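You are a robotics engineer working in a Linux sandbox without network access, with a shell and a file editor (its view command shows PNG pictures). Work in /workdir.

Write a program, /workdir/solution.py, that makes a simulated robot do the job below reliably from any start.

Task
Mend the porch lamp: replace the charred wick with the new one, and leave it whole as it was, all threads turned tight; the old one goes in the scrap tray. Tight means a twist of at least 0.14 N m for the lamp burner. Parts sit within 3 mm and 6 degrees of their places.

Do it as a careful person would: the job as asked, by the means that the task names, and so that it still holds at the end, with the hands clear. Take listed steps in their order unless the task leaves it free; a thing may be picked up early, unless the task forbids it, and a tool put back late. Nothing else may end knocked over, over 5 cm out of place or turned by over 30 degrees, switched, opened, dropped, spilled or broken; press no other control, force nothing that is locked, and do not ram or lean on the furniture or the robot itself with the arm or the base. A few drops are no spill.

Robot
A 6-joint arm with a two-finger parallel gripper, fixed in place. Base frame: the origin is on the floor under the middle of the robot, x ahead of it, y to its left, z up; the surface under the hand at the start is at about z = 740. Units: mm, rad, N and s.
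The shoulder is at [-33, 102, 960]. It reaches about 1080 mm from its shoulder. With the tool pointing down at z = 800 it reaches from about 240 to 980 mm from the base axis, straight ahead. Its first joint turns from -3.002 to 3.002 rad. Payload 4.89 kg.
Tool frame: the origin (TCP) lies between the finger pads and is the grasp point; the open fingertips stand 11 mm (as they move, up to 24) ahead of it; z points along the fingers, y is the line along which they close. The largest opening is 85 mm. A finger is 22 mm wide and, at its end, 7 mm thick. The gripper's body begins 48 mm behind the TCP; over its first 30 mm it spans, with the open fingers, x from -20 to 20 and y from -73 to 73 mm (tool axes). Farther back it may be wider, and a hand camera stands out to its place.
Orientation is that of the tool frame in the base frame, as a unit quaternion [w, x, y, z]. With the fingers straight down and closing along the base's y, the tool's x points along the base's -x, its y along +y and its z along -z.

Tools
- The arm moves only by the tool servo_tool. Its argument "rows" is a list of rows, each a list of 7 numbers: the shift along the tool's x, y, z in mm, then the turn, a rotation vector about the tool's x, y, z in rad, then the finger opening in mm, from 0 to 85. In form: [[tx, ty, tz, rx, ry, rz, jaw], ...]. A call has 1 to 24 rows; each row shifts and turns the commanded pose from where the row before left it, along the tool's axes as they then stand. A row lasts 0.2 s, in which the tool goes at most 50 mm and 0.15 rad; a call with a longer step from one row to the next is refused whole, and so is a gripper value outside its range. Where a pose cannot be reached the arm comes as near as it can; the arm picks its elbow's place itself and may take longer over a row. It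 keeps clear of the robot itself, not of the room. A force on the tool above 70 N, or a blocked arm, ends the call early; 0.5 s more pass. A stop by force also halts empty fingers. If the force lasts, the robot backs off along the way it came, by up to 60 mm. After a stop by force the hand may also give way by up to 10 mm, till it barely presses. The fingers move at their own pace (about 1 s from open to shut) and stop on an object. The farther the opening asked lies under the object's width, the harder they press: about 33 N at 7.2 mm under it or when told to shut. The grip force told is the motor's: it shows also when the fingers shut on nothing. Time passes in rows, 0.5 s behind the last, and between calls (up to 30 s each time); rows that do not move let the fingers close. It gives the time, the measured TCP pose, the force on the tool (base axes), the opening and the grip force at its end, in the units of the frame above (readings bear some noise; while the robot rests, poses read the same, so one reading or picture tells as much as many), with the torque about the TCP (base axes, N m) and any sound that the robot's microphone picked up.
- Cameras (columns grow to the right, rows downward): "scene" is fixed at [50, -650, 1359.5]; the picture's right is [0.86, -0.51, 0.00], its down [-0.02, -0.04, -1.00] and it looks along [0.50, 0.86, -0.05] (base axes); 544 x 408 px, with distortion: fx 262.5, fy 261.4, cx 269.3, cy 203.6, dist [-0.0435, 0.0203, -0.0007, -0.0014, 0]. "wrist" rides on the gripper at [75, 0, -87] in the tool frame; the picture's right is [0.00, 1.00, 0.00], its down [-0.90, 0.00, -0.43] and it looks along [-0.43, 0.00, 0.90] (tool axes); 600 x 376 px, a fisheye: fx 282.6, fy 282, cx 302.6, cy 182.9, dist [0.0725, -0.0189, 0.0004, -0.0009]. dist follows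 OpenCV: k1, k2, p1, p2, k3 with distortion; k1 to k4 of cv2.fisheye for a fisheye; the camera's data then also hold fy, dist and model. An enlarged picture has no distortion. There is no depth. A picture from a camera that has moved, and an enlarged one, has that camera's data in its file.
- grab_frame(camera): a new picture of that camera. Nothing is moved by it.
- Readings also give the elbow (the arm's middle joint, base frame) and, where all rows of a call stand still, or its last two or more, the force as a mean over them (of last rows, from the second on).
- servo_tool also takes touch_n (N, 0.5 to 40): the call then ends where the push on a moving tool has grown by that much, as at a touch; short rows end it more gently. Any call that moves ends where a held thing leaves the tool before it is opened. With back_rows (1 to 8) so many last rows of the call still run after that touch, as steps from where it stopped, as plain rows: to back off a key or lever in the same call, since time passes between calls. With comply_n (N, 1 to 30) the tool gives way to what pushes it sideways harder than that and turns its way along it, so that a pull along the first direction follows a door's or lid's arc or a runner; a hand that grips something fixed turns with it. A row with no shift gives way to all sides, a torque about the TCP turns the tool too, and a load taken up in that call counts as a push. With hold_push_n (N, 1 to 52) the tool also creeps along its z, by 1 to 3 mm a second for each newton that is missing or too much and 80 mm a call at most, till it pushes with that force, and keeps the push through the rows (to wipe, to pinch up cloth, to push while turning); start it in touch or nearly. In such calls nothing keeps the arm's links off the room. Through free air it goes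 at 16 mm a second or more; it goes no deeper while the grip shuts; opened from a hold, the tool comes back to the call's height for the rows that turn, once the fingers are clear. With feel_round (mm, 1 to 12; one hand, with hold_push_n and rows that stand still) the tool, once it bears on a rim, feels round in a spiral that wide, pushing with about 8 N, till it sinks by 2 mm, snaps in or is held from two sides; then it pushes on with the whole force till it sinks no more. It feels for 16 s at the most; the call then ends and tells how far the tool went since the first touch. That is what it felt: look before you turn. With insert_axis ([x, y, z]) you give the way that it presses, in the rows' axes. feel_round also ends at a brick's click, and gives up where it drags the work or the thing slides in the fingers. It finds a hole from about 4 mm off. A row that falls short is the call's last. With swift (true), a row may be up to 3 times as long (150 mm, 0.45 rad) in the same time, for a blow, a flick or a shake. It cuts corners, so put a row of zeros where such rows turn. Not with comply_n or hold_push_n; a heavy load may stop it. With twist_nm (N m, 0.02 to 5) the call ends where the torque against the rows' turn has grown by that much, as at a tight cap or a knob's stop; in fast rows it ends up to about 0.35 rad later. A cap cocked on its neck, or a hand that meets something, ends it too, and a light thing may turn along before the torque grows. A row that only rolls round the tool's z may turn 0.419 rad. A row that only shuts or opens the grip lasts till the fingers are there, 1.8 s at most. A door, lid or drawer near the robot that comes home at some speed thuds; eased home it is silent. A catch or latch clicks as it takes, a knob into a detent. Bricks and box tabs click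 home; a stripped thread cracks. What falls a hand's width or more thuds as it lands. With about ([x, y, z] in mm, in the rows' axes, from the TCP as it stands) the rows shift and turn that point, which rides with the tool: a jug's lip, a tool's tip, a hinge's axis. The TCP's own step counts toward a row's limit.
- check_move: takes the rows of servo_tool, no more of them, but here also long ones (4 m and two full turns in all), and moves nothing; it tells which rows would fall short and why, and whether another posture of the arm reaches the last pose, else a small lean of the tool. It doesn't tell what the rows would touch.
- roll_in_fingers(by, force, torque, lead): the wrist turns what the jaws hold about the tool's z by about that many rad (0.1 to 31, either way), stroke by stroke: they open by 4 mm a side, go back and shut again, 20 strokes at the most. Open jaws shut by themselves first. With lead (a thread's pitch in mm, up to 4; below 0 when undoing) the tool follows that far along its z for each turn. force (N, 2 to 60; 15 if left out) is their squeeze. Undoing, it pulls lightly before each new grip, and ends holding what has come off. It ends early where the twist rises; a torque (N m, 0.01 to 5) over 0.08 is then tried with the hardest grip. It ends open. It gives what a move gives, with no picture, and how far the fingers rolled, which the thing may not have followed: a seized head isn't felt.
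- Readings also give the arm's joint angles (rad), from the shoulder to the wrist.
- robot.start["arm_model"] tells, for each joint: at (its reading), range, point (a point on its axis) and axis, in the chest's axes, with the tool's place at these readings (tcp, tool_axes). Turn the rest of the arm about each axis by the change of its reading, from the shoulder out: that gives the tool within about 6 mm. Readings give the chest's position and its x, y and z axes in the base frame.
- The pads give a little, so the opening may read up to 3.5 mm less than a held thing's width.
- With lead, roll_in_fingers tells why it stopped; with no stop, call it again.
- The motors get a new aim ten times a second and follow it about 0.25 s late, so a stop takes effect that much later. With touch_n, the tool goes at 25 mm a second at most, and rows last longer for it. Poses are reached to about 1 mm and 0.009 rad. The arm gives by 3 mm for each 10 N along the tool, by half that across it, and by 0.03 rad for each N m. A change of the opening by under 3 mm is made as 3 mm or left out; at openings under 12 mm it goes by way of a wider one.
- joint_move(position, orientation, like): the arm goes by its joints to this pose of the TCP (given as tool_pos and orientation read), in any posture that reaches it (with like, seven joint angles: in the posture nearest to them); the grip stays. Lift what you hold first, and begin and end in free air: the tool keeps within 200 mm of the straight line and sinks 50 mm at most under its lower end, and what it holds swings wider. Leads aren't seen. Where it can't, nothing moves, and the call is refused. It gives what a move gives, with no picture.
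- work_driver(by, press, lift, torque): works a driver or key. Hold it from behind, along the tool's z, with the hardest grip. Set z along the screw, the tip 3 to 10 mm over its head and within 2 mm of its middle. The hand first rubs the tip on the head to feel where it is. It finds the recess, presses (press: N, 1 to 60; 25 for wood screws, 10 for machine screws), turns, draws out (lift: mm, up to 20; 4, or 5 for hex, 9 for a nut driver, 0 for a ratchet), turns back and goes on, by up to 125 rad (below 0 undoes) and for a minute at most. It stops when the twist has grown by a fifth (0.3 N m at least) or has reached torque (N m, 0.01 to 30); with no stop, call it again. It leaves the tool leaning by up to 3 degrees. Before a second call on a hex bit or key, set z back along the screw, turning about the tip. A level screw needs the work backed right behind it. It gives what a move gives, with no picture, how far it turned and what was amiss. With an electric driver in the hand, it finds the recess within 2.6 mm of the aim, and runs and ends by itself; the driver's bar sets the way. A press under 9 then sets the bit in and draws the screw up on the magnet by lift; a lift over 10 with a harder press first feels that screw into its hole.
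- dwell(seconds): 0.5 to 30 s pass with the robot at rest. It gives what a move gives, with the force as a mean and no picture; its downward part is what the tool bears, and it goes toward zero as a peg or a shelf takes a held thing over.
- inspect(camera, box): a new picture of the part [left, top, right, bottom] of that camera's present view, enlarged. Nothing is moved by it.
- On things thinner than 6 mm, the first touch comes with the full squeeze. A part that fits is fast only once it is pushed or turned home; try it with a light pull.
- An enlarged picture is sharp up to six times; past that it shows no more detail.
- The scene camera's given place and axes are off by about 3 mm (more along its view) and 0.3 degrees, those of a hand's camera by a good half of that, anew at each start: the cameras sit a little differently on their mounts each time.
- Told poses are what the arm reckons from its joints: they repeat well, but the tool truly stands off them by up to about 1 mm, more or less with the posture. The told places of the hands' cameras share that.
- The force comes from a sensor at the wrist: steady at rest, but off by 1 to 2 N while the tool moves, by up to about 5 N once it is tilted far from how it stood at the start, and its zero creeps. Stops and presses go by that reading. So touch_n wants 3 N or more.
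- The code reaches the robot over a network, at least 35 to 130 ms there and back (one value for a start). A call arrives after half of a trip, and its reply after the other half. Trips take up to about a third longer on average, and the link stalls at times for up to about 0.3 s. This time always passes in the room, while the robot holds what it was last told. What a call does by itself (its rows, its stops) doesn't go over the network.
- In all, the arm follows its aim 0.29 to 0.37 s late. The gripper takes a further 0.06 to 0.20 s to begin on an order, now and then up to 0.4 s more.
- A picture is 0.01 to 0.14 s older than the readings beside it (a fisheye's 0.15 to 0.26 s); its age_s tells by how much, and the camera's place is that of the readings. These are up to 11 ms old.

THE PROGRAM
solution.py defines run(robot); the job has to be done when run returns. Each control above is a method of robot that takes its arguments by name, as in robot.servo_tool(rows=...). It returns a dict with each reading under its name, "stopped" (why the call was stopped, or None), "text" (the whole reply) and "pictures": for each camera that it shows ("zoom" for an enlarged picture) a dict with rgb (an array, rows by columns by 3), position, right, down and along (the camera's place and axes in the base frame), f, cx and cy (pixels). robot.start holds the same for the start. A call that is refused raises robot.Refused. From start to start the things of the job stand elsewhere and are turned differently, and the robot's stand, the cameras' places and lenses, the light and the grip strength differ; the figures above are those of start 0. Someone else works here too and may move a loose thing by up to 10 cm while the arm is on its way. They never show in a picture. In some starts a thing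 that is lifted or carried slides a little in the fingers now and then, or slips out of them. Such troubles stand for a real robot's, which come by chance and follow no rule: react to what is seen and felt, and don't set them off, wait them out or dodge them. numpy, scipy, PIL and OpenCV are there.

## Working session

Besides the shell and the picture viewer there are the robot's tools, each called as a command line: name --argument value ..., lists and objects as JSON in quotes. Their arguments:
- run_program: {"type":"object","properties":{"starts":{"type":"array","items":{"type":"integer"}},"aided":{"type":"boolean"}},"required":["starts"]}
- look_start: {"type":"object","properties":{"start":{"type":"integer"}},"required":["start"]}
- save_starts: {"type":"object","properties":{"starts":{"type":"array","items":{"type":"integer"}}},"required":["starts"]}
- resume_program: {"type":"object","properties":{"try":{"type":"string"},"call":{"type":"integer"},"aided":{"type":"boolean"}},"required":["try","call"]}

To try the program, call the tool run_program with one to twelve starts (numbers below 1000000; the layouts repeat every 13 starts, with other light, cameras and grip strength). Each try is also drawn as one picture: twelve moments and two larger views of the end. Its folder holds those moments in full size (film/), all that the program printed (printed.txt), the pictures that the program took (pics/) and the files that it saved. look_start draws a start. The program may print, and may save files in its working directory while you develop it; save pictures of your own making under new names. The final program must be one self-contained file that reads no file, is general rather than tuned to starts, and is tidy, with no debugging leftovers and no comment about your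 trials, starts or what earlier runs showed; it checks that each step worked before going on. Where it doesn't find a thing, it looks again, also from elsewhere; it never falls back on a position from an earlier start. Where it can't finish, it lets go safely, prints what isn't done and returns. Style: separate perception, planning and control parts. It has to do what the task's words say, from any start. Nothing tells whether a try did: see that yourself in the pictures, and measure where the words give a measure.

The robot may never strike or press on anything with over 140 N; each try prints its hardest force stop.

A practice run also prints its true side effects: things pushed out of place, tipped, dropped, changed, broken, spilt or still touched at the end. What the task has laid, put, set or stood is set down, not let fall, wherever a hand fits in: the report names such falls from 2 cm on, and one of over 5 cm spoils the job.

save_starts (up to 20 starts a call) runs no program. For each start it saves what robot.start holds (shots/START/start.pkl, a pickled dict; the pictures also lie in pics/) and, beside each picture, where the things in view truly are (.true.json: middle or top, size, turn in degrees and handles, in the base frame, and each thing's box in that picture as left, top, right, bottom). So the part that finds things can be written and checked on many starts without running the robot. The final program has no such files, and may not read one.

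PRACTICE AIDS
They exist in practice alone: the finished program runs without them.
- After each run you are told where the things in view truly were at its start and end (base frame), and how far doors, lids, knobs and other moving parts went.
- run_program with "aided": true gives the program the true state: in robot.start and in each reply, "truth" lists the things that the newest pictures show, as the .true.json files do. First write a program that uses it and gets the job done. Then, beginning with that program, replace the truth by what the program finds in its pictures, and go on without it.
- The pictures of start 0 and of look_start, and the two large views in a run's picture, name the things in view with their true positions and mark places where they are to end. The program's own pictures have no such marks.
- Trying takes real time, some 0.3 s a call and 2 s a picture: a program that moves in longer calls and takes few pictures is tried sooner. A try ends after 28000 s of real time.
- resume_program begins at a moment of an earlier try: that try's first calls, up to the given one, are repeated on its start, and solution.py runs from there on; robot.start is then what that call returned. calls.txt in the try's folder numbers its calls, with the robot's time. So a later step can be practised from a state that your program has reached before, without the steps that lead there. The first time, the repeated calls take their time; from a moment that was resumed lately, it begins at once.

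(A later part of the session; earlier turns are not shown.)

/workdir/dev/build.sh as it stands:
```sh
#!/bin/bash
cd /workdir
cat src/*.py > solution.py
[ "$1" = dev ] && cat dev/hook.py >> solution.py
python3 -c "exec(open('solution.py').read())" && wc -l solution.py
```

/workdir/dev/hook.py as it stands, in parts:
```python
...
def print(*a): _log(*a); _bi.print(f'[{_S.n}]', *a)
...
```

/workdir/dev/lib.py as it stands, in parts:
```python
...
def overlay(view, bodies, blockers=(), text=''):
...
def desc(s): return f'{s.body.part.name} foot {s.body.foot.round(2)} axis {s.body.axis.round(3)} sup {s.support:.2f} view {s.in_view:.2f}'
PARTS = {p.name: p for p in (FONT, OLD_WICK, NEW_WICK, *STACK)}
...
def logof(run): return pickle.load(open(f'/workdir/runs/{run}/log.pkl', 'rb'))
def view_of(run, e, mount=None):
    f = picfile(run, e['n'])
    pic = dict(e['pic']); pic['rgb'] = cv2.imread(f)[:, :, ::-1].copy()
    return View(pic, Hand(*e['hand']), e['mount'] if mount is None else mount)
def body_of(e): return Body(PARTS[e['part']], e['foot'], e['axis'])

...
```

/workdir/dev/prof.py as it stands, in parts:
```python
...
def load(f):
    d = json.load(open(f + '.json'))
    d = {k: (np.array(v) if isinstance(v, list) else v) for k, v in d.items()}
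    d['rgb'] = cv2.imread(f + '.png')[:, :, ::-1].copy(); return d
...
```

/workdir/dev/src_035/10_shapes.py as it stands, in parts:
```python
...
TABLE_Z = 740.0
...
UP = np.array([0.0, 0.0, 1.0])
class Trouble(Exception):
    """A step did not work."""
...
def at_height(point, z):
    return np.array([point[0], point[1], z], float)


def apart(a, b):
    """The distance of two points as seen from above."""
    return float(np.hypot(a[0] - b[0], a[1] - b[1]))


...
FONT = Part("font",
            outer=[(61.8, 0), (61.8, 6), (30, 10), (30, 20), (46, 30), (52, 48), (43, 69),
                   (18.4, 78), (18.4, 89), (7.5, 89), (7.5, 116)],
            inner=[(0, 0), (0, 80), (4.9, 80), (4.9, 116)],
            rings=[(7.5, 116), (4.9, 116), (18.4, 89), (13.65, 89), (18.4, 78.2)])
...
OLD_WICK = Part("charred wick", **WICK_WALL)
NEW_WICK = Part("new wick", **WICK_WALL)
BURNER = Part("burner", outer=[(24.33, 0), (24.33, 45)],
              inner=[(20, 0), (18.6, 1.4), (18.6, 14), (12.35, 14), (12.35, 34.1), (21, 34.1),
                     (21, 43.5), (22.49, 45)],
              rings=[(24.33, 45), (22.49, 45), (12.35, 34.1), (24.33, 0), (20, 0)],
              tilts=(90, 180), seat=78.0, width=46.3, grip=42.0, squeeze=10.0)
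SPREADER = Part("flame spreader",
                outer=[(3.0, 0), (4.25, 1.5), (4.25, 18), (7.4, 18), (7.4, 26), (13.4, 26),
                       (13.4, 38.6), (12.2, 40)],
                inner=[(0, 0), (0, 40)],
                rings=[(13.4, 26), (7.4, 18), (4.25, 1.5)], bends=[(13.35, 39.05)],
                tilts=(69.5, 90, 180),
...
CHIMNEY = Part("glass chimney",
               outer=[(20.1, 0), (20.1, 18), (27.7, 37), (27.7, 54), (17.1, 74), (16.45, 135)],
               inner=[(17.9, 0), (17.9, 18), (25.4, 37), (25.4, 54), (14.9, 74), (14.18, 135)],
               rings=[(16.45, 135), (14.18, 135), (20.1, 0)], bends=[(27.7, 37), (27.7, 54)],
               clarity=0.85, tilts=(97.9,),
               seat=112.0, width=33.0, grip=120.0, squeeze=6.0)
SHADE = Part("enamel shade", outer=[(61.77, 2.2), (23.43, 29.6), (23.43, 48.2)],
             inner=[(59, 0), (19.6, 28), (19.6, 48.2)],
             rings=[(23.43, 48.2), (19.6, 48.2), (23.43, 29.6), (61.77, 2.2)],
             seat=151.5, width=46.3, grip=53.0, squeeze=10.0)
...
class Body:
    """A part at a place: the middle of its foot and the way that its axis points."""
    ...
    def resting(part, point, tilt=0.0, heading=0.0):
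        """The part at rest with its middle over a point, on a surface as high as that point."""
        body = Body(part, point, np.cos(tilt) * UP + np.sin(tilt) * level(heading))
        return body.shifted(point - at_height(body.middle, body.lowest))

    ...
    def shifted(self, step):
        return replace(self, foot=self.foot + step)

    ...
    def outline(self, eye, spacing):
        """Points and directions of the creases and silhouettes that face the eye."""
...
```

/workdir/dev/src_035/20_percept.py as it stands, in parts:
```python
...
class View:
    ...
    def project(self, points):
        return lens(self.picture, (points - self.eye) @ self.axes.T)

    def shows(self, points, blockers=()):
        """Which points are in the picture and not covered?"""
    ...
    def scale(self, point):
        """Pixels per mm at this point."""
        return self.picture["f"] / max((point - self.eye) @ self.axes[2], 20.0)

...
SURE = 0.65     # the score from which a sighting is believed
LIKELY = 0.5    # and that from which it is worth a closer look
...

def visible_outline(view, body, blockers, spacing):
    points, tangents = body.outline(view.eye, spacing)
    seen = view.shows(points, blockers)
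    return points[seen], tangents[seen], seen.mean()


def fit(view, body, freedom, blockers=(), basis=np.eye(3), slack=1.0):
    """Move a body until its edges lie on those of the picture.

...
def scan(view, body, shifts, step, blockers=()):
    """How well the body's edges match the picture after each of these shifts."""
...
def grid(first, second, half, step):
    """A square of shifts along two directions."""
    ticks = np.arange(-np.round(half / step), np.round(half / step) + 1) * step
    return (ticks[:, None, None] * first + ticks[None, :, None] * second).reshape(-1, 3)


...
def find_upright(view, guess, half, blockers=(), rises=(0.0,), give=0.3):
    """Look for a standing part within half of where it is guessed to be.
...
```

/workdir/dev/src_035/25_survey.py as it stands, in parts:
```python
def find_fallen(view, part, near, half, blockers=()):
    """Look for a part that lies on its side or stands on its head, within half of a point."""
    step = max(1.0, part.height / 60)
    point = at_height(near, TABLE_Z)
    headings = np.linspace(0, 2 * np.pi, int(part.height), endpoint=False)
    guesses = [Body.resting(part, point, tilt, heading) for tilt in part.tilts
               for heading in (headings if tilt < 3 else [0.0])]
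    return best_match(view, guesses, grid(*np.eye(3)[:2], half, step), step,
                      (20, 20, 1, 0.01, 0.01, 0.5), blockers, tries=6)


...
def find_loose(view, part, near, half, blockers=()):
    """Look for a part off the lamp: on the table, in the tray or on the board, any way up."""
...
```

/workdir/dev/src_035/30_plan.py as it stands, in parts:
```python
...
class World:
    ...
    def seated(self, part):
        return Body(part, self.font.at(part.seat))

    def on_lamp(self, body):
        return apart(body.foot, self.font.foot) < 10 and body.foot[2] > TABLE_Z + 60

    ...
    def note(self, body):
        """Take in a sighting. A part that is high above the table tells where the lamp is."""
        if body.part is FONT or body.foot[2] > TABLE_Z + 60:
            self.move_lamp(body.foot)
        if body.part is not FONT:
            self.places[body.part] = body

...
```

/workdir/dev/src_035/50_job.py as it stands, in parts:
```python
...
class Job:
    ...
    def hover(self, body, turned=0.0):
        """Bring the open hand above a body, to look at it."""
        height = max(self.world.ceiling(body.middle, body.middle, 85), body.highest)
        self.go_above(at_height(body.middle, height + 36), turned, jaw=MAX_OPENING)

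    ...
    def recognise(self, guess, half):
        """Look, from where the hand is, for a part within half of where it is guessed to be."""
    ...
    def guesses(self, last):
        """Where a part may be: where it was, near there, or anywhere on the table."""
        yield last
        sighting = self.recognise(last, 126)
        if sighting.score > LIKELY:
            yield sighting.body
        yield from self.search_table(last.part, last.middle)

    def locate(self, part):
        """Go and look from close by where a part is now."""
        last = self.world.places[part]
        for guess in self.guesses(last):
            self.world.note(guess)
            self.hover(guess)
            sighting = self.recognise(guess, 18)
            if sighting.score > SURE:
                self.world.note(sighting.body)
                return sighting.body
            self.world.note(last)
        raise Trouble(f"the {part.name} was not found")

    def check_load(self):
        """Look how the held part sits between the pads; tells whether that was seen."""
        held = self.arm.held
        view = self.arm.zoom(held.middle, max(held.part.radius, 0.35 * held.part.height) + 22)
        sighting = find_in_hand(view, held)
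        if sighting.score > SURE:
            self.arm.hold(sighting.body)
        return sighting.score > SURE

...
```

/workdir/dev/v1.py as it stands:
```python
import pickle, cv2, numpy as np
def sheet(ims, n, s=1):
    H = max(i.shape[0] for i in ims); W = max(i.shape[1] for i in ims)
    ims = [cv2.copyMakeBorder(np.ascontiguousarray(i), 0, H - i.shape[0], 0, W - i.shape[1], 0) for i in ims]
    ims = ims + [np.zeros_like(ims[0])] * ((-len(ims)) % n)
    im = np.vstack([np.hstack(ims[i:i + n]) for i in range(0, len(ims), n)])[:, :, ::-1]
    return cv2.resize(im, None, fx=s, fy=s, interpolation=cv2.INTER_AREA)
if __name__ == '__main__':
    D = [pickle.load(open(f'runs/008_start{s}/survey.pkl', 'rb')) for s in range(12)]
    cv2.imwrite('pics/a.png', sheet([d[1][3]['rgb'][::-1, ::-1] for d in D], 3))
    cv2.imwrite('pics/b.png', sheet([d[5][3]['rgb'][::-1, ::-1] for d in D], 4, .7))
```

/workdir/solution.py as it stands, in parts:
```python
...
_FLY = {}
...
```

```bash
cd /workdir && python3 - <<'EOF'
import pickle, numpy as np, collections
R=pickle.load(open('/tmp/t20.pkl','rb'))
G=collections.defaultdict(list)
for r in R:
    kind='true' if 0<=r[4]<6 else 'unknown' if r[4]<0 else 'false'
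    G[(kind,r[2],r[3])].append(r)
for k in sorted(G):
    S=np.array([r[6] for r in G[k]]); D=np.array([r[7] for r in G[k]])
    if k[0]=='false': print(k,len(S),'max',S.max(0).round(2),'>.65',(S>.65).sum(0),'>.5',(S>.5).sum(0))
    else: print(k,len(S),'min',S.min(0).round(2),'p5',np.percentile(S,5,axis=0).round(2),'med',np.median(S,0).round(2),'<.65',(S<.65).sum(0),'dpos p95',np.percentile(D,95,axis=0).round(2))
print()
for r in R:
    if r[4]>=6 and max(r[6][1:])>.55: print(r[:4],round(r[4]),round(r[5],2),np.round(r[6],2))
EOF
```

```text
('false', 'find_fallen', 'burner') 8 max [0.81 0.65 0.64] >.65 [4 1 0] >.5 [6 2 1]
('false', 'find_fallen', 'charred wick') 8 max [0.68 0.51 0.5 ] >.65 [1 0 0] >.5 [8 2 0]
('false', 'find_fallen', 'flame spreader') 23 max [0.54 0.54 0.53] >.65 [0 0 0] >.5 [1 2 1]
('false', 'find_fallen', 'new wick') 21 max [0.68 0.51 0.51] >.65 [4 0 0] >.5 [15  1  1]
('false', 'find_upright', 'enamel shade') 2 max [0.81 0.82 0.82] >.65 [1 1 1] >.5 [2 2 2]
('false', 'find_upright', 'flame spreader') 3 max [0.53 0.53 0.5 ] >.65 [0 0 0] >.5 [2 1 0]
('false', 'find_upright', 'new wick') 6 max [0.99 1.   1.  ] >.65 [6 6 6] >.5 [6 6 6]
('true', 'find_fallen', 'burner') 5 min [0.81 0.84 0.86] p5 [0.82 0.84 0.86] med [0.9 0.9 0.9] <.65 [0 0 0] dpos p95 [0.09 0.16]
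('true', 'find_fallen', 'flame spreader') 28 min [0.65 0.69 0.67] p5 [0.68 0.71 0.72] med [0.84 0.86 0.85] <.65 [0 0 0] dpos p95 [0.19 0.22]
('true', 'find_fallen', 'new wick') 36 min [0.75 0.74 0.76] p5 [0.8 0.8 0.8] med [0.93 0.94 0.94] <.65 [0 0 0] dpos p95 [0.06 0.1 ]
('true', 'find_in_hand', 'burner') 146 min [0.87 0.89 0.86] p5 [0.92 0.93 0.93] med [0.95 0.95 0.96] <.65 [0 0 0] dpos p95 [0.02 0.02]
('true', 'find_in_hand', 'charred wick') 56 min [0.82 0.83 0.81] p5 [0.85 0.86 0.85] med [0.94 0.94 0.94] <.65 [0 0 0] dpos p95 [0.02 0.03]
('true', 'find_in_hand', 'enamel shade') 146 min [0.82 0.83 0.83] p5 [0.85 0.85 0.86] med [0.9  0.9  0.91] <.65 [0 0 0] dpos p95 [0.01 0.02]
('true', 'find_in_hand', 'flame spreader') 182 min [0.66 0.74 0.73] p5 [0.78 0.81 0.81] med [0.9  0.91 0.92] <.65 [0 0 0] dpos p95 [0.07 0.1 ]
('true', 'find_in_hand', 'glass chimney') 148 min [0.84 0.84 0.83] p5 [0.88 0.89 0.88] med [0.98 0.99 0.99] <.65 [0 0 0] dpos p95 [0.05 0.06]
('true', 'find_in_hand', 'new wick') 117 min [0.78 0.81 0.82] p5 [0.86 0.86 0.85] med [0.91 0.92 0.92] <.65 [0 0 0] dpos p95 [0.02 0.05]
('true', 'find_upright', 'burner') 171 min [0.84 0.84 0.84] p5 [0.87 0.87 0.88] med [0.91 0.92 0.92] <.65 [0 0 0] dpos p95 [0.02 0.03]
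('true', 'find_upright', 'charred wick') 64 min [0.45 0.51 0.53] p5 [0.51 0.56 0.61] med [0.85 0.85 0.86] <.65 [8 8 8] dpos p95 [0.03 0.06]
('true', 'find_upright', 'enamel shade') 246 min [0.49 0.55 0.64] p5 [0.79 0.78 0.8 ] med [0.84 0.85 0.86] <.65 [2 2 1] dpos p95 [0.03 0.05]
('true', 'find_upright', 'flame spreader') 110 min [0.87 0.88 0.88] p5 [0.89 0.89 0.91] med [0.92 0.93 0.95] <.65 [0 0 0] dpos p95 [0.03 0.09]
('true', 'find_upright', 'font') 56 min [0.6  0.61 0.61] p5 [0.61 0.62 0.63] med [0.81 0.81 0.83] <.65 [13 12  9] dpos p95 [0.01 0.03]
('true', 'find_upright', 'glass chimney') 148 min [0.68 0.71 0.72] p5 [0.72 0.76 0.79] med [1.02 1.02 1.02] <.65 [0 0 0] dpos p95 [0.06 0.08]
('true', 'find_upright', 'new wick') 69 min [0.83 0.83 0.82] p5 [0.84 0.84 0.84] med [0.96 0.97 0.97] <.65 [0 0 0] dpos p95 [0.06 0.09]
('unknown', 'find_fallen', 'charred wick') 1 min [0.4  0.21 0.14] p5 [0.4  0.21 0.14] med [0.4  0.21 0.14] <.65 [1 1 1] dpos p95 [0.13 0.17]
('unknown', 'find_fallen', 'flame spreader') 11 min [0.17 0.08 0.1 ] p5 [0.19 0.13 0.14] med [0.36 0.36 0.34] <.65 [11 11 11] dpos p95 [9.84 7.53]
('unknown', 'find_upright', 'flame spreader') 7 min [0.16 0.15 0.13] p5 [0.17 0.15 0.14] med [0.19 0.17 0.15] <.65 [7 7 7] dpos p95 [0.98 0.93]

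('030_start224', 7, 'find_upright', 'enamel shade') 7 0.94 [0.59 0.6  0.6 ]
('030_start224', 37, 'find_upright', 'new wick') 6 0.93 [0.93 0.94 0.92]
('030_start228', 29, 'find_upright', 'new wick') 9 0.89 [0.89 0.89 0.88]
('030_start229', 37, 'find_upright', 'new wick') 6 0.99 [0.99 1.   1.  ]
('030_start231', 27, 'find_upright', 'new wick') 8 0.85 [0.85 0.83 0.85]
('032_start240', 5, 'find_upright', 'enamel shade') 8 0.88 [0.81 0.82 0.82]
('032_start241', 28, 'find_upright', 'new wick') 7 0.91 [0.92 0.92 0.92]
('032_start244', 27, 'find_upright', 'new wick') 7 0.81 [0.81 0.79 0.78]
('035_start281', 214, 'find_fallen', 'burner') 266 0.8 [0.81 0.65 0.64]
```

```bash
cd /workdir && python3 - <<'EOF'
p='src/20_percept.py'
s=open(p).read()
s=s.replace('''def visible_outline(view, body, blockers, spacing):
    points, tangents = body.outline(view.eye, spacing)
    seen = view.shows(points, blockers)
''','''def visible_outline(view, body, blockers, spacing):
    """The edges in view. Each place in the picture counts once: rings seen edge-on coincide."""
    points, tangents = body.outline(view.eye, spacing)
    cells = np.round(view.project(points) / (spacing * view.scale(body.middle)))
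    distinct = np.unique(cells @ [1, 1j], return_index=True)[1]
    points, tangents = points[distinct], tangents[distinct]
    seen = view.shows(points, blockers)
''')
open(p,'w').write(s)
p='src/50_job.py'
s=open(p).read()
s=s.replace('''        """Where a part may be: where it was, near there, or anywhere on the table."""
        yield last
        sighting = self.recognise(last, 126)
        if sighting.score > LIKELY:
            yield sighting.body
''','''        """Where a part may be: where it was, near there, back on the lamp, or anywhere."""
        yield last
        sighting = self.recognise(last, 126)
        if sighting.score > LIKELY:
            yield sighting.body
        if not self.world.on_lamp(last):
            yield self.world.seated(last.part)
''')
open(p,'w').write(s)
EOF
cat > dev/t21.py <<'EOF'
# find_loose end to end, old against new, on logged views
exec(open('/workdir/dev/lib.py').read())
from multiprocessing import Pool
import os
cv2.setNumThreads(1)
new_outline = visible_outline
def old_outline(view, body, blockers, spacing):
    points, tangents = body.outline(view.eye, spacing)
    seen = view.shows(points, blockers)
    return points[seen], tangents[seen], seen.mean()
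def work(a):
    global visible_outline
    run, e, u = a
    part = PARTS[e['part']]
    tr = [x for x in (e['truth'] or []) if x['name'] in (part.name, 'lamp ' + part.name) and 'centre' in x]
    v = view_of(run, e); res = []
    near = u['guess'][0]
    for f in (old_outline, new_outline):
        visible_outline = f
        s = find_loose(v, part, near, 36)
        res.append((s.score, np.linalg.norm(np.array(tr[0]['centre']) - s.body.middle) if tr else 999))
    return run, e['n'], part.name, apart(tr[0]['centre'], near) if tr and tr[0]['centre'][2] < 815 else 999, e['hand'][0][2] > 1100, res
jobs = []
for p in ('030', '032', '034', '035'):
    for r in sorted(glob.glob(f'/workdir/runs/{p}_start*')):
        run = os.path.basename(r); L = logof(run); js = []
        for i, e in enumerate(L):
            if e['fn'] == 'find_fallen': js.append((run, e, L[i - 1]))
        jobs += js[:45]
print(len(jobs), flush=True)
with Pool(2) as p: R = p.map(work, jobs, 1)
pickle.dump(R, open('/tmp/t21.pkl', 'wb'))
EOF
time OMP_NUM_THREADS=1 OPENBLAS_NUM_THREADS=1 timeout 570 python3 dev/t21.py
```

```text
266
real	6m8.424s
user	12m3.939s
sys	0m6.318s
```

```bash
cd /workdir && python3 - <<'EOF'
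import pickle, numpy as np, collections
R=pickle.load(open('/tmp/t21.pkl','rb'))
for k,name in enumerate(('old','new')):
    inr=[r for r in R if r[3]<40]
    hit=[r for r in inr if r[5][k][1]<12]
    print(name,'in range',len(inr),'hit',len(hit),'hit>SURE',sum(r[5][k][0]>.65 for r in hit),'min',np.sort([r[5][k][0] for r in hit])[:6].round(2))
    fal=[r for r in R if r[5][k][1]>=12]
    print('   false',len(fal),'>.5',sum(r[5][k][0]>.5 for r in fal),'>.65',sum(r[5][k][0]>.65 for r in fal),np.sort([r[5][k][0] for r in fal])[-8:].round(2))
for r in R:
    if (r[3]<40 and r[5][1][1]>=12) or (r[5][1][1]>=12 and r[5][1][0]>.52): print(r[:3],round(r[3]),r[4],np.round(r[5],2).tolist())
EOF
```

```text
old in range 70 hit 70 hit>SURE 70 min [0.67 0.68 0.69 0.71 0.71 0.76]
   false 196 >.5 26 >.65 10 [0.67 0.67 0.67 0.68 0.69 0.7  0.73 0.8 ]
new in range 70 hit 69 hit>SURE 69 min [0.7  0.71 0.72 0.75 0.75 0.79]
   false 197 >.5 11 >.65 1 [0.52 0.52 0.53 0.53 0.55 0.59 0.6  0.7 ]
('030_start228', 27, 'new wick') 213 True [[0.66, 244.2], [0.53, 244.02]]
('032_start241', 26, 'new wick') 215 True [[0.66, 245.85], [0.52, 247.98]]
('034_start264', 484, 'flame spreader') 11 False [[0.69, 0.69], [0.37, 24.41]]
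('035_start281', 193, 'burner') 999 True [[0.73, 298.64], [0.53, 300.23]]
('035_start281', 206, 'burner') 999 False [[0.52, 368.23], [0.55, 368.79]]
('035_start281', 214, 'burner') 999 True [[0.8, 265.77], [0.6, 258.81]]
('035_start281', 278, 'charred wick') 999 True [[0.53, 241.17], [0.59, 242.67]]
('035_start285', 190, 'flame spreader') 999 True [[0.6, 369.66], [0.7, 368.49]]
```

```bash
cd /workdir && cat > dev/t22.py <<'EOF'
exec(open('/workdir/dev/lib.py').read())
ims=[]
for run,n in (('034_start264',484),('035_start285',190)):
    L=logof(run); i=[i for i,e in enumerate(L) if e['n']==n and e['fn']=='find_fallen'][0]
    e,u=L[i],L[i-1]; v=view_of(run,e); part=PARTS[e['part']]
    s=find_loose(v,part,u['guess'][0],36); print(desc(s)); ims.append(overlay(v,[s.body],text='new %.2f'%s.score))
    ims.append(overlay(v,[body_of(e)],text='logged %.2f'%e['sup']))
    if n==484:
        step=1.0; point=at_height(u['guess'][0],TABLE_Z); shifts=grid(*np.eye(3)[:2],36,step)
        out=[]
        for tilt in part.tilts:
            for h in (np.linspace(0,2*np.pi,40,endpoint=False) if tilt<3 else [0]):
                g=Body.resting(part,point,tilt,h); sc=scan(v,g,shifts,step); b=g.shifted(shifts[sc.argmax()])
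                out.append((sc.max(),tilt,h,np.linalg.norm(b.middle-body_of(e).middle),b.axis@e['axis']))
        for o in sorted(out,reverse=True)[:12]: print(np.round(o,2))
        s=find_loose(v,part,u['guess'][0],18); print(desc(s))
cv2.imwrite('/workdir/pics/a.png', sheet(ims,4))
EOF
python3 dev/t22.py
```

```text
flame spreader foot [572.49 490.77 753.84] axis [-0.367  0.93  -0.002] sup 0.37 view 1.00
[ 0.37  1.21  0.63  3.58 -0.23]
[ 0.37  1.21  0.47  5.14 -0.09]
[ 0.34  1.57  2.04 24.9  -1.  ]
[0.34 1.21 0.31 8.12 0.06]
[0.33 1.21 5.03 3.91 0.93]
[ 0.32  1.57  3.3   3.5  -0.22]
[0.32 1.57 5.03 1.76 1.  ]
[ 0.31  1.57  3.61 16.43  0.09]
[ 0.31  1.57  3.46  3.79 -0.07]
[ 0.31  1.57  5.18 12.83  1.  ]
[ 0.31  1.21  0.16 14.6   0.21]
[ 0.31  1.21  1.88 14.74 -0.94]
flame spreader foot [549.54 551.78 753.01] axis [ 0.352 -0.936 -0.001] sup 0.43 view 1.00
flame spreader foot [498.67 964.76 743.45] axis [-0.169 -0.921  0.35 ] sup 0.70 view 0.50
```

View /workdir/pics/a.png

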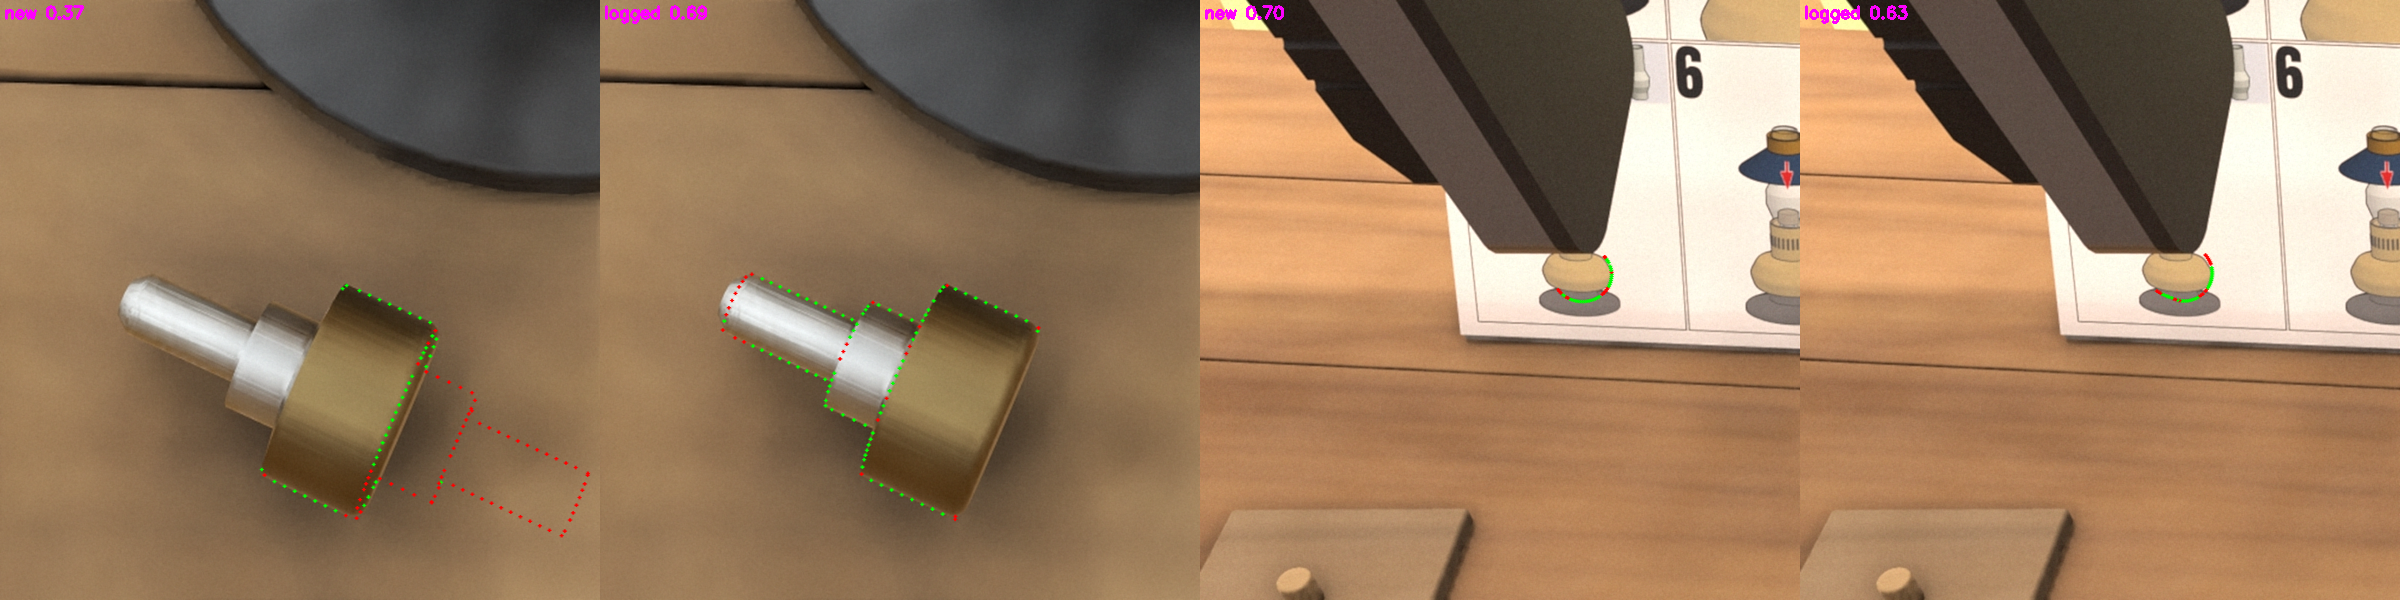

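```bash
cd /workdir && cat > dev/t23.py <<'EOF'
exec(open('/workdir/dev/lib.py').read())
from multiprocessing import Pool
import os
cv2.setNumThreads(1)
VAR = ((1.0, 1.0), (1.0, 1.5), (1.0, 2.0), (1.5, 1.0), (1.5, 1.5), (2.0, 1.0))
def work(a):
    run, e = a; part = PARTS[e['part']]; v = view_of(run, e); T = body_of(e); res = []
    rng = np.random.default_rng(e['n'])
    for step, k in VAR:
        t = time.process_time()
        point = at_height(T.middle + rng.uniform(-10, 10, 3), TABLE_Z); shifts = grid(*np.eye(3)[:2], 24, step); out = []
        for tilt in part.tilts:
            n = int(k * part.height)
            for h in (np.linspace(0, 2 * np.pi, n, endpoint=False) + rng.uniform(0, 1) if tilt < 3 else [0]):
                g = Body.resting(part, point, tilt, h); sc = scan(v, g, shifts, step); out.append((sc.max(), g.shifted(shifts[sc.argmax()])))
        out.sort(key=lambda o: -o[0]); dt = time.process_time() - t; rank = 99
        for i, (_, b) in enumerate(out[:16]):
            s = fit(v, b, (20, 20, 1, .01, .01, .5), slack=step)
            if s.score > .65 and np.linalg.norm(s.body.middle - T.middle) < 2: rank = i; break
        res.append((rank, dt))
    return run, e['n'], part.name, res
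jobs = []
for r in sorted(glob.glob('/workdir/runs/0[23]*_start*')):
    if not os.path.exists(r + '/log.pkl') or int(os.path.basename(r)[:3]) < 26: continue
    run = os.path.basename(r)
    for e in logof(run):
        if e['fn'] == 'find_fallen' and e['sup'] > .62 and 'n' in e:
            tr = [x for x in (e['truth'] or []) if x['name'] in (e['part'], 'lamp ' + e['part']) and 'centre' in x]
            if tr and np.linalg.norm(np.array(tr[0]['centre']) - body_of(e).middle) < 6 and (e['part'] != 'new wick' or e['n'] % 3 == 0): jobs.append((run, e))
print(len(jobs), flush=True)
with Pool(2) as p: R = p.map(work, jobs, 1)
for name in sorted({r[2] for r in R}):
    A = np.array([r[3] for r in R if r[2] == name]); print(name, len(A))
    for i, var in enumerate(VAR): print('  ', var, 'worst ranks', np.sort(A[:, i, 0])[-6:], 'time %.2f' % A[:, i, 1].mean())
EOF
time OMP_NUM_THREADS=1 OPENBLAS_NUM_THREADS=1 timeout 570 python3 dev/t23.py
```

```text
70
burner 13
   (1.0, 1.0) worst ranks [0. 0. 1. 1. 1. 1.] time 0.57
   (1.0, 1.5) worst ranks [0. 0. 0. 0. 1. 2.] time 0.82
   (1.0, 2.0) worst ranks [0. 0. 0. 0. 1. 1.] time 1.08
   (1.5, 1.0) worst ranks [0. 0. 0. 0. 1. 1.] time 0.25
   (1.5, 1.5) worst ranks [0. 0. 1. 1. 1. 1.] time 0.36
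   (2.0, 1.0) worst ranks [0. 0. 0. 0. 0. 0.] time 0.15
charred wick 4
   (1.0, 1.0) worst ranks [0. 0. 0. 0.] time 0.29
   (1.0, 1.5) worst ranks [0. 0. 0. 0.] time 0.41
   (1.0, 2.0) worst ranks [0. 0. 0. 0.] time 0.56
   (1.5, 1.0) worst ranks [0. 0. 0. 1.] time 0.12
   (1.5, 1.5) worst ranks [0. 0. 0. 0.] time 0.18
   (2.0, 1.0) worst ranks [0. 0. 0. 0.] time 0.07
flame spreader 32
   (1.0, 1.0) worst ranks [0. 0. 0. 0. 1. 5.] time 0.50
   (1.0, 1.5) worst ranks [0. 0. 0. 0. 2. 6.] time 0.73
   (1.0, 2.0) worst ranks [0. 0. 0. 0. 0. 4.] time 0.96
   (1.5, 1.0) worst ranks [ 3.  3.  9. 11. 99. 99.] time 0.22
   (1.5, 1.5) worst ranks [ 1.  2.  3. 14. 99. 99.] time 0.31
   (2.0, 1.0) worst ranks [ 3.  8. 10. 10. 99. 99.] time 0.14
glass chimney 8
   (1.0, 1.0) worst ranks [0. 0. 0. 0. 0. 1.] time 1.85
   (1.0, 1.5) worst ranks [0. 0. 0. 0. 0. 0.] time 2.62
   (1.0, 2.0) worst ranks [0. 0. 0. 0. 0. 0.] time 3.51
   (1.5, 1.0) worst ranks [0. 0. 0. 0. 0. 0.] time 0.86
   (1.5, 1.5) worst ranks [0. 0. 0. 0. 0. 0.] time 1.30
   (2.0, 1.0) worst ranks [0. 0. 0. 0. 0. 2.] time 0.56
new wick 13
   (1.0, 1.0) worst ranks [0. 0. 0. 0. 0. 0.] time 0.28
   (1.0, 1.5) worst ranks [0. 0. 0. 0. 0. 0.] time 0.41
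   (1.0, 2.0) worst ranks [0. 0. 0. 0. 0. 0.] time 0.55
   (1.5, 1.0) worst ranks [0. 0. 0. 0. 0. 0.] time 0.12
   (1.5, 1.5) worst ranks [0. 0. 0. 0. 0. 0.] time 0.17
   (2.0, 1.0) worst ranks [0. 0. 0. 0. 0. 0.] time 0.07
real	2m13.623s
user	4m23.450s
sys	0m0.575s
```

```bash
cd /workdir && python3 - <<'EOF'
p='src/25_survey.py'
s=open(p).read()
s=s.replace("int(part.height), endpoint=False)","int(1.5 * part.height), endpoint=False)")
s=s.replace("blockers, tries=6)","blockers, tries=12)")
open(p,'w').write(s)
p='src/50_job.py'
s=open(p).read()
old=s[s.index("    def locate(self, part):"):s.index("    def check_load(self):")]
new='''    def close_look(self, guess):
        """Look from above a guessed place and, if that leaves doubt, from another side too."""
        for turned in (0.0, -1.0):
            self.hover(guess, turned)
            sighting = self.recognise(guess, 18)
            if not SURE / 2 < sighting.score <= SURE:
                break
        return sighting

    def locate(self, part):
        """Go and look from close by where a part is now."""
        last = self.world.places[part]
        for guess in self.guesses(last):
            self.world.note(guess)
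            sighting = self.close_look(guess)
            if sighting.score > SURE:
                self.world.note(sighting.body)
                return sighting.body
            self.world.note(last)
        raise Trouble(f"the {part.name} was not found")

'''
s=s.replace(old,new)
open(p,'w').write(s)
EOF
cat > dev/t24.py <<'EOF'
# would a part be "seen" on the lamp while it is not there?
exec(open('/workdir/dev/lib.py').read())
from multiprocessing import Pool
import os, collections
cv2.setNumThreads(1)
ORDER = [FONT, NEW_WICK, BURNER, SPREADER, CHIMNEY, SHADE]
def work(run):
    out = []; seen = set()
    for e in logof(run):
        if e['fn'] != 'find_upright' or e['sup'] < .6: continue
        b = body_of(e); part = NEW_WICK if b.part is OLD_WICK else b.part
        if part is SHADE or (part is not FONT and b.foot[2] < 800): continue
        tr = {x['name'].replace('lamp ', ''): x for x in e['truth'] or [] if 'centre' in x}
        on = [n for n, x in tr.items() if apart(x['centre'], b.foot) < 5 and x['centre'][2] > 815 and n != 'font']
        top = max([0] + [ORDER.index(NEW_WICK if PARTS[n] is OLD_WICK else PARTS[n]) for n in on if n in PARTS])
        if top == 5 or (top, b.part) in seen: continue
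        seen.add((top, b.part)); nxt = ORDER[top + 1]
        foot = at_height(b.foot, TABLE_Z)
        blockers = [Body(FONT, foot)] + [Body(p, foot + p.seat * UP) for p in ORDER[1:top + 1]]
        s = find_upright(view_of(run, e), Body(nxt, foot + nxt.seat * UP), 18, blockers, np.arange(0, 11, 2.) if nxt is BURNER else (0.,))
        out.append((nxt.name, s.score, run, e['n']))
    return out
runs = [os.path.basename(r) for p in ('030', '032') for r in sorted(glob.glob(f'/workdir/runs/{p}_start*'))]
with Pool(2) as p: R = sum(p.map(work, runs, 1), [])
for n in {r[0] for r in R}:
    S = sorted(r[1:] for r in R if r[0] == n); print(n, len(S), [(round(s[0], 2), *s[1:]) for s in S[-3:]])
EOF
time OMP_NUM_THREADS=1 OPENBLAS_NUM_THREADS=1 timeout 570 python3 dev/t24.py
```

```text
flame spreader 24 [(0.31, '032_start250', 105), (0.33, '032_start248', 99), (0.35, '030_start221', 101)]
enamel shade 24 [(0.28, '032_start248', 56), (0.29, '032_start245', 55), (0.33, '032_start243', 62)]
burner 72 [(0.19, '030_start224', 176), (0.19, '032_start241', 168), (0.2, '032_start241', 236)]
glass chimney 48 [(0.13, '030_start228', 336), (0.17, '032_start245', 77), (0.21, '032_start245', 337)]
new wick 24 [(0.23, '032_start247', 241), (0.24, '032_start249', 225), (0.24, '032_start251', 243)]
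real	0m22.805s
user	0m42.659s
sys	0m1.274s
```

```bash
cd /workdir && sh dev/build.sh dev && cat >> solution.py <<'EOF'
_FLY.update({'burner':[.05], 'flame spreader':[.05], 'charred wick':[.05]})
EOF
```

```text
1739 solution.py
```

run_program --starts '[281,285,288,293]' --aided true

```text
start 281: the program ran to its end; ended at 742 s after 444 calls; force stops 0; side effects: none; picture: runs/036_start281/film.png
truly, at the start (base frame, mm): lamp font middle [650.0, 555.0, 798.0], turned -42.0 degrees; new wick middle [529.0, 758.0, 761.0], turned -20.0 degrees; glass chimney middle [650.0, 555.0, 920.0], turned -42.0 degrees; enamel shade middle [650.0, 555.0, 916.0], turned -42.0 degrees; lamp burner middle [650.0, 555.0, 841.0], turned -42.0 degrees; scrap tray inside top [812.0, 424.0, 744.0], turned -43.0 degrees
truly, at the end (base frame, mm): lamp font middle [650.0, 555.0, 798.0], turned -42.0 degrees; flame spreader middle [650.0, 554.0, 858.0], turned 89.0 degrees; glass chimney middle [651.0, 555.0, 920.0], turned -38.0 degrees; enamel shade middle [651.0, 555.0, 916.0], turned -46.0 degrees; lamp burner middle [650.0, 555.0, 841.0], turned -120.0 degrees; charred wick middle [815.0, 425.0, 765.0], turned -52.0 degrees; scrap tray inside top [812.0, 424.0, 744.0], turned -43.0 degrees
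[83] FLY flame spreader 0.05 foot 872.9077252615607
[84] HEARD heard: thud
[86] Setback: the flame spreader slipped out of the fingers.
[141] FLY burner 0.05 foot 869.9029184630873
[144] Setback: the burner slipped out of the fingers.
[170] SLIDE? burner tool [ 0.28 -0.06 51.33] moved [ 0.16 -0.08  9.47] swing 0.002 sup 0.96
[189] FLY charred wick 0.05 foot 865.6673781048569
[192] Setback: the charred wick slipped out of the fingers.
[271] SLIDE? burner tool [ 0.09 -0.05 49.22] moved [-0.25  0.05  6.21] swing 0.006 sup 0.97
[326] GRASP flame spreader sidewise clear 33 from lamp 130
[342] SLIDE? flame spreader tool [-48.65  -0.23  29.45] moved [-14.64   0.06  17.34] swing 0.105 sup 0.82
[444] The lamp is mended.

start 285: the program ran to its end; ended at 67 s after 62 calls; force stops 0; side effects: none; picture: runs/036_start285/film.png
truly, at the start (base frame, mm): lamp font middle [595.0, 608.0, 798.0], turned -70.0 degrees; new wick middle [265.0, 759.0, 751.0], turned -40.0 degrees; glass chimney middle [595.0, 608.0, 920.0], turned -70.0 degrees; enamel shade middle [595.0, 608.0, 916.0], turned -70.0 degrees; lamp burner middle [595.0, 608.0, 841.0], turned -70.0 degrees; charred wick middle [595.0, 608.0, 839.0], turned -70.0 degrees; scrap tray inside top [730.0, 409.0, 744.0], turned -34.0 degrees
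truly, at the end (base frame, mm): lamp font middle [595.0, 608.0, 798.0], turned -70.0 degrees; new wick middle [265.0, 759.0, 751.0], turned -40.0 degrees; glass chimney middle [595.0, 608.0, 920.0], turned -70.0 degrees; enamel shade middle [595.0, 608.0, 916.0], turned -70.0 degrees; lamp burner middle [595.0, 608.0, 841.0], turned -70.0 degrees; scrap tray inside top [730.0, 409.0, 744.0], turned -34.0 degrees
[12] Setback: the lamp was not found.
[24] Setback: the lamp was not found.
[36] Setback: the lamp was not found.
[47] Setback: a place is out of reach.
[59] Setback: a place is out of reach.
[61] Setback: a place is out of reach.
[62] Not done: find the lamp, the new wick and the scrap tray; take off the enamel shade; take off the glass chimney; take off the flame spreader; take off the burner; put the charred wick in the scrap tray; fit the new wick; fit the burner; fit the flame spreader; fit the glass chimney; fit the enamel shade.

start 288: the program ran to its end; ended at 1632 s after 930 calls; force stops 0; side effects: none; picture: runs/036_start288/film.png
truly, at the start (base frame, mm): lamp font middle [627.0, 632.0, 798.0], turned -31.0 degrees; new wick middle [319.0, 856.0, 761.0], turned -68.0 degrees; glass chimney middle [627.0, 632.0, 920.0], turned -31.0 degrees; enamel shade middle [627.0, 632.0, 916.0], turned -31.0 degrees; lamp burner middle [627.0, 632.0, 841.0], turned -31.0 degrees; scrap tray inside top [785.0, 519.0, 744.0], turned -21.0 degrees
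truly, at the end (base frame, mm): lamp font middle [627.0, 632.0, 798.0], turned -31.0 degrees; flame spreader middle [627.0, 632.0, 858.0], turned 95.0 degrees; glass chimney middle [628.0, 631.0, 920.0], turned -30.0 degrees; enamel shade middle [628.0, 631.0, 915.0], turned -35.0 degrees; lamp burner middle [627.0, 632.0, 841.0], turned 102.0 degrees; charred wick middle [789.0, 520.0, 755.0], turned -55.0 degrees; scrap tray inside top [785.0, 519.0, 744.0], turned -21.0 degrees
truly, parts that move: cake box left side turns from 90 (shut) to 0 (open) degrees: 0 at the start, 0 to 0 on the way, 0 at the end; left sixth garden window turns from 0 (shut) to 70 (open) degrees: 0 at the start, 0 to 0 on the way, 0 at the end
[92] FLY flame spreader 0.05 foot 885.2529554056033
[95] Setback: the flame spreader slipped out of the fingers.
[188] Setback: the flame spreader was not found.
[288] Setback: the flame spreader was not found.
[385] Setback: the flame spreader was not found.
[387] MOVED flame spreader ([632.0, 609.0, 871.0], 386) [643.0, 457.0, 752.0]
[388] MOVED flame spreader ([643.0, 457.0, 752.0], 387) [699.0, 479.0, 753.0]
[471] FLY burner 0.05 foot 885.9319916876535
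[474] Setback: the burner slipped out of the fingers.
[579] FLY charred wick 0.05 foot 867.6396472700976
[582] Setback: the charred wick slipped out of the fingers.
[619] GRASP charred wick sidewise clear -7 from lamp 109
[622] Setback: something is in the way of the charred wick.
[632] GRASP charred wick endwise clear -14 from lamp 109
[689] GRASP burner sidewise clear -19 from lamp 152
[695] SLIDE? burner tool [24.4   0.03 -0.45] moved [-0.31 -0.1   0.17] swing 0.009 sup 0.61
[700] SLIDE? burner tool [23.87  0.14 -0.17] moved [-0.61  0.03  0.45] swing 0.021 sup 0.65
[708] GRASP burner sidewise clear 138 from lamp 325
[812] GRASP flame spreader endwise clear 29 from lamp 169
[930] The lamp is mended.

start 293: the program ran to its end; ended at 842 s after 462 calls; force stops 0; side effects: none; picture: runs/036_start293/film.png
truly, at the start (base frame, mm): lamp font middle [530.0, 578.0, 798.0], turned -51.0 degrees; new wick middle [373.0, 847.0, 770.0], turned -67.0 degrees; glass chimney middle [530.0, 578.0, 920.0], turned -51.0 degrees; enamel shade middle [530.0, 578.0, 916.0], turned -51.0 degrees; lamp burner middle [530.0, 578.0, 841.0], turned -51.0 degrees; charred wick middle [530.0, 578.0, 839.0], turned -51.0 degrees; scrap tray inside top [774.0, 477.0, 744.0], turned -15.0 degrees
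truly, at the end (base frame, mm): lamp font middle [529.0, 578.0, 798.0], turned -51.0 degrees; new wick middle [530.0, 579.0, 839.0], turned -85.0 degrees; flame spreader middle [751.0, 328.0, 751.0], turned 10.0 degrees; glass chimney middle [731.0, 280.0, 807.0], turned -83.0 degrees; enamel shade middle [569.0, 369.0, 764.0], turned -65.0 degrees; lamp burner middle [529.0, 578.0, 841.0], turned 67.0 degrees; charred wick middle [778.0, 479.0, 755.0], turned 124.0 degrees; scrap tray inside top [774.0, 477.0, 744.0], turned -15.0 degrees
[91] FLY flame spreader 0.05 foot 885.6459110432365
[94] Setback: the flame spreader slipped out of the fingers.
[180] FLY burner 0.05 foot 885.3444332909743
[181] HEARD heard: thud
[183] Setback: the burner slipped out of the fingers.
[242] FLY charred wick 0.05 foot 866.033442913199
[245] Setback: the charred wick slipped out of the fingers.
[262] GRASP charred wick sidewise clear -7 from lamp 105
[269] SLIDE? charred wick tool [-24.46  -0.14  14.89] moved [ 0.33 -0.21  0.62] swing 0.008 sup 0.67
[276] SLIDE? charred wick tool [-24.82   0.13  14.87] moved [-0.36  0.28 -0.02] swing 0.005 sup 0.65
[319] GRASP burner sidewise clear -12 from lamp 118
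[425] GRASP flame spreader sidewise clear -10 from lamp 335
[428] Setback: something is in the way of the flame spreader.
[432] GRASP flame spreader endwise clear -47 from lamp 335
[434] Setback: something is in the way of the flame spreader.
[438] GRASP flame spreader sidewise clear -10 from lamp 335
[441] Setback: something is in the way of the flame spreader.
[445] GRASP flame spreader endwise clear -47 from lamp 335
[447] Setback: something is in the way of the flame spreader.
[451] GRASP flame spreader sidewise clear -51 from lamp 335
[454] Setback: something is in the way of the flame spreader.
[458] GRASP flame spreader endwise clear -47 from lamp 335
[460] Setback: something is in the way of the flame spreader.
[462] Not done: fit the flame spreader; fit the glass chimney; fit the enamel shade.
```

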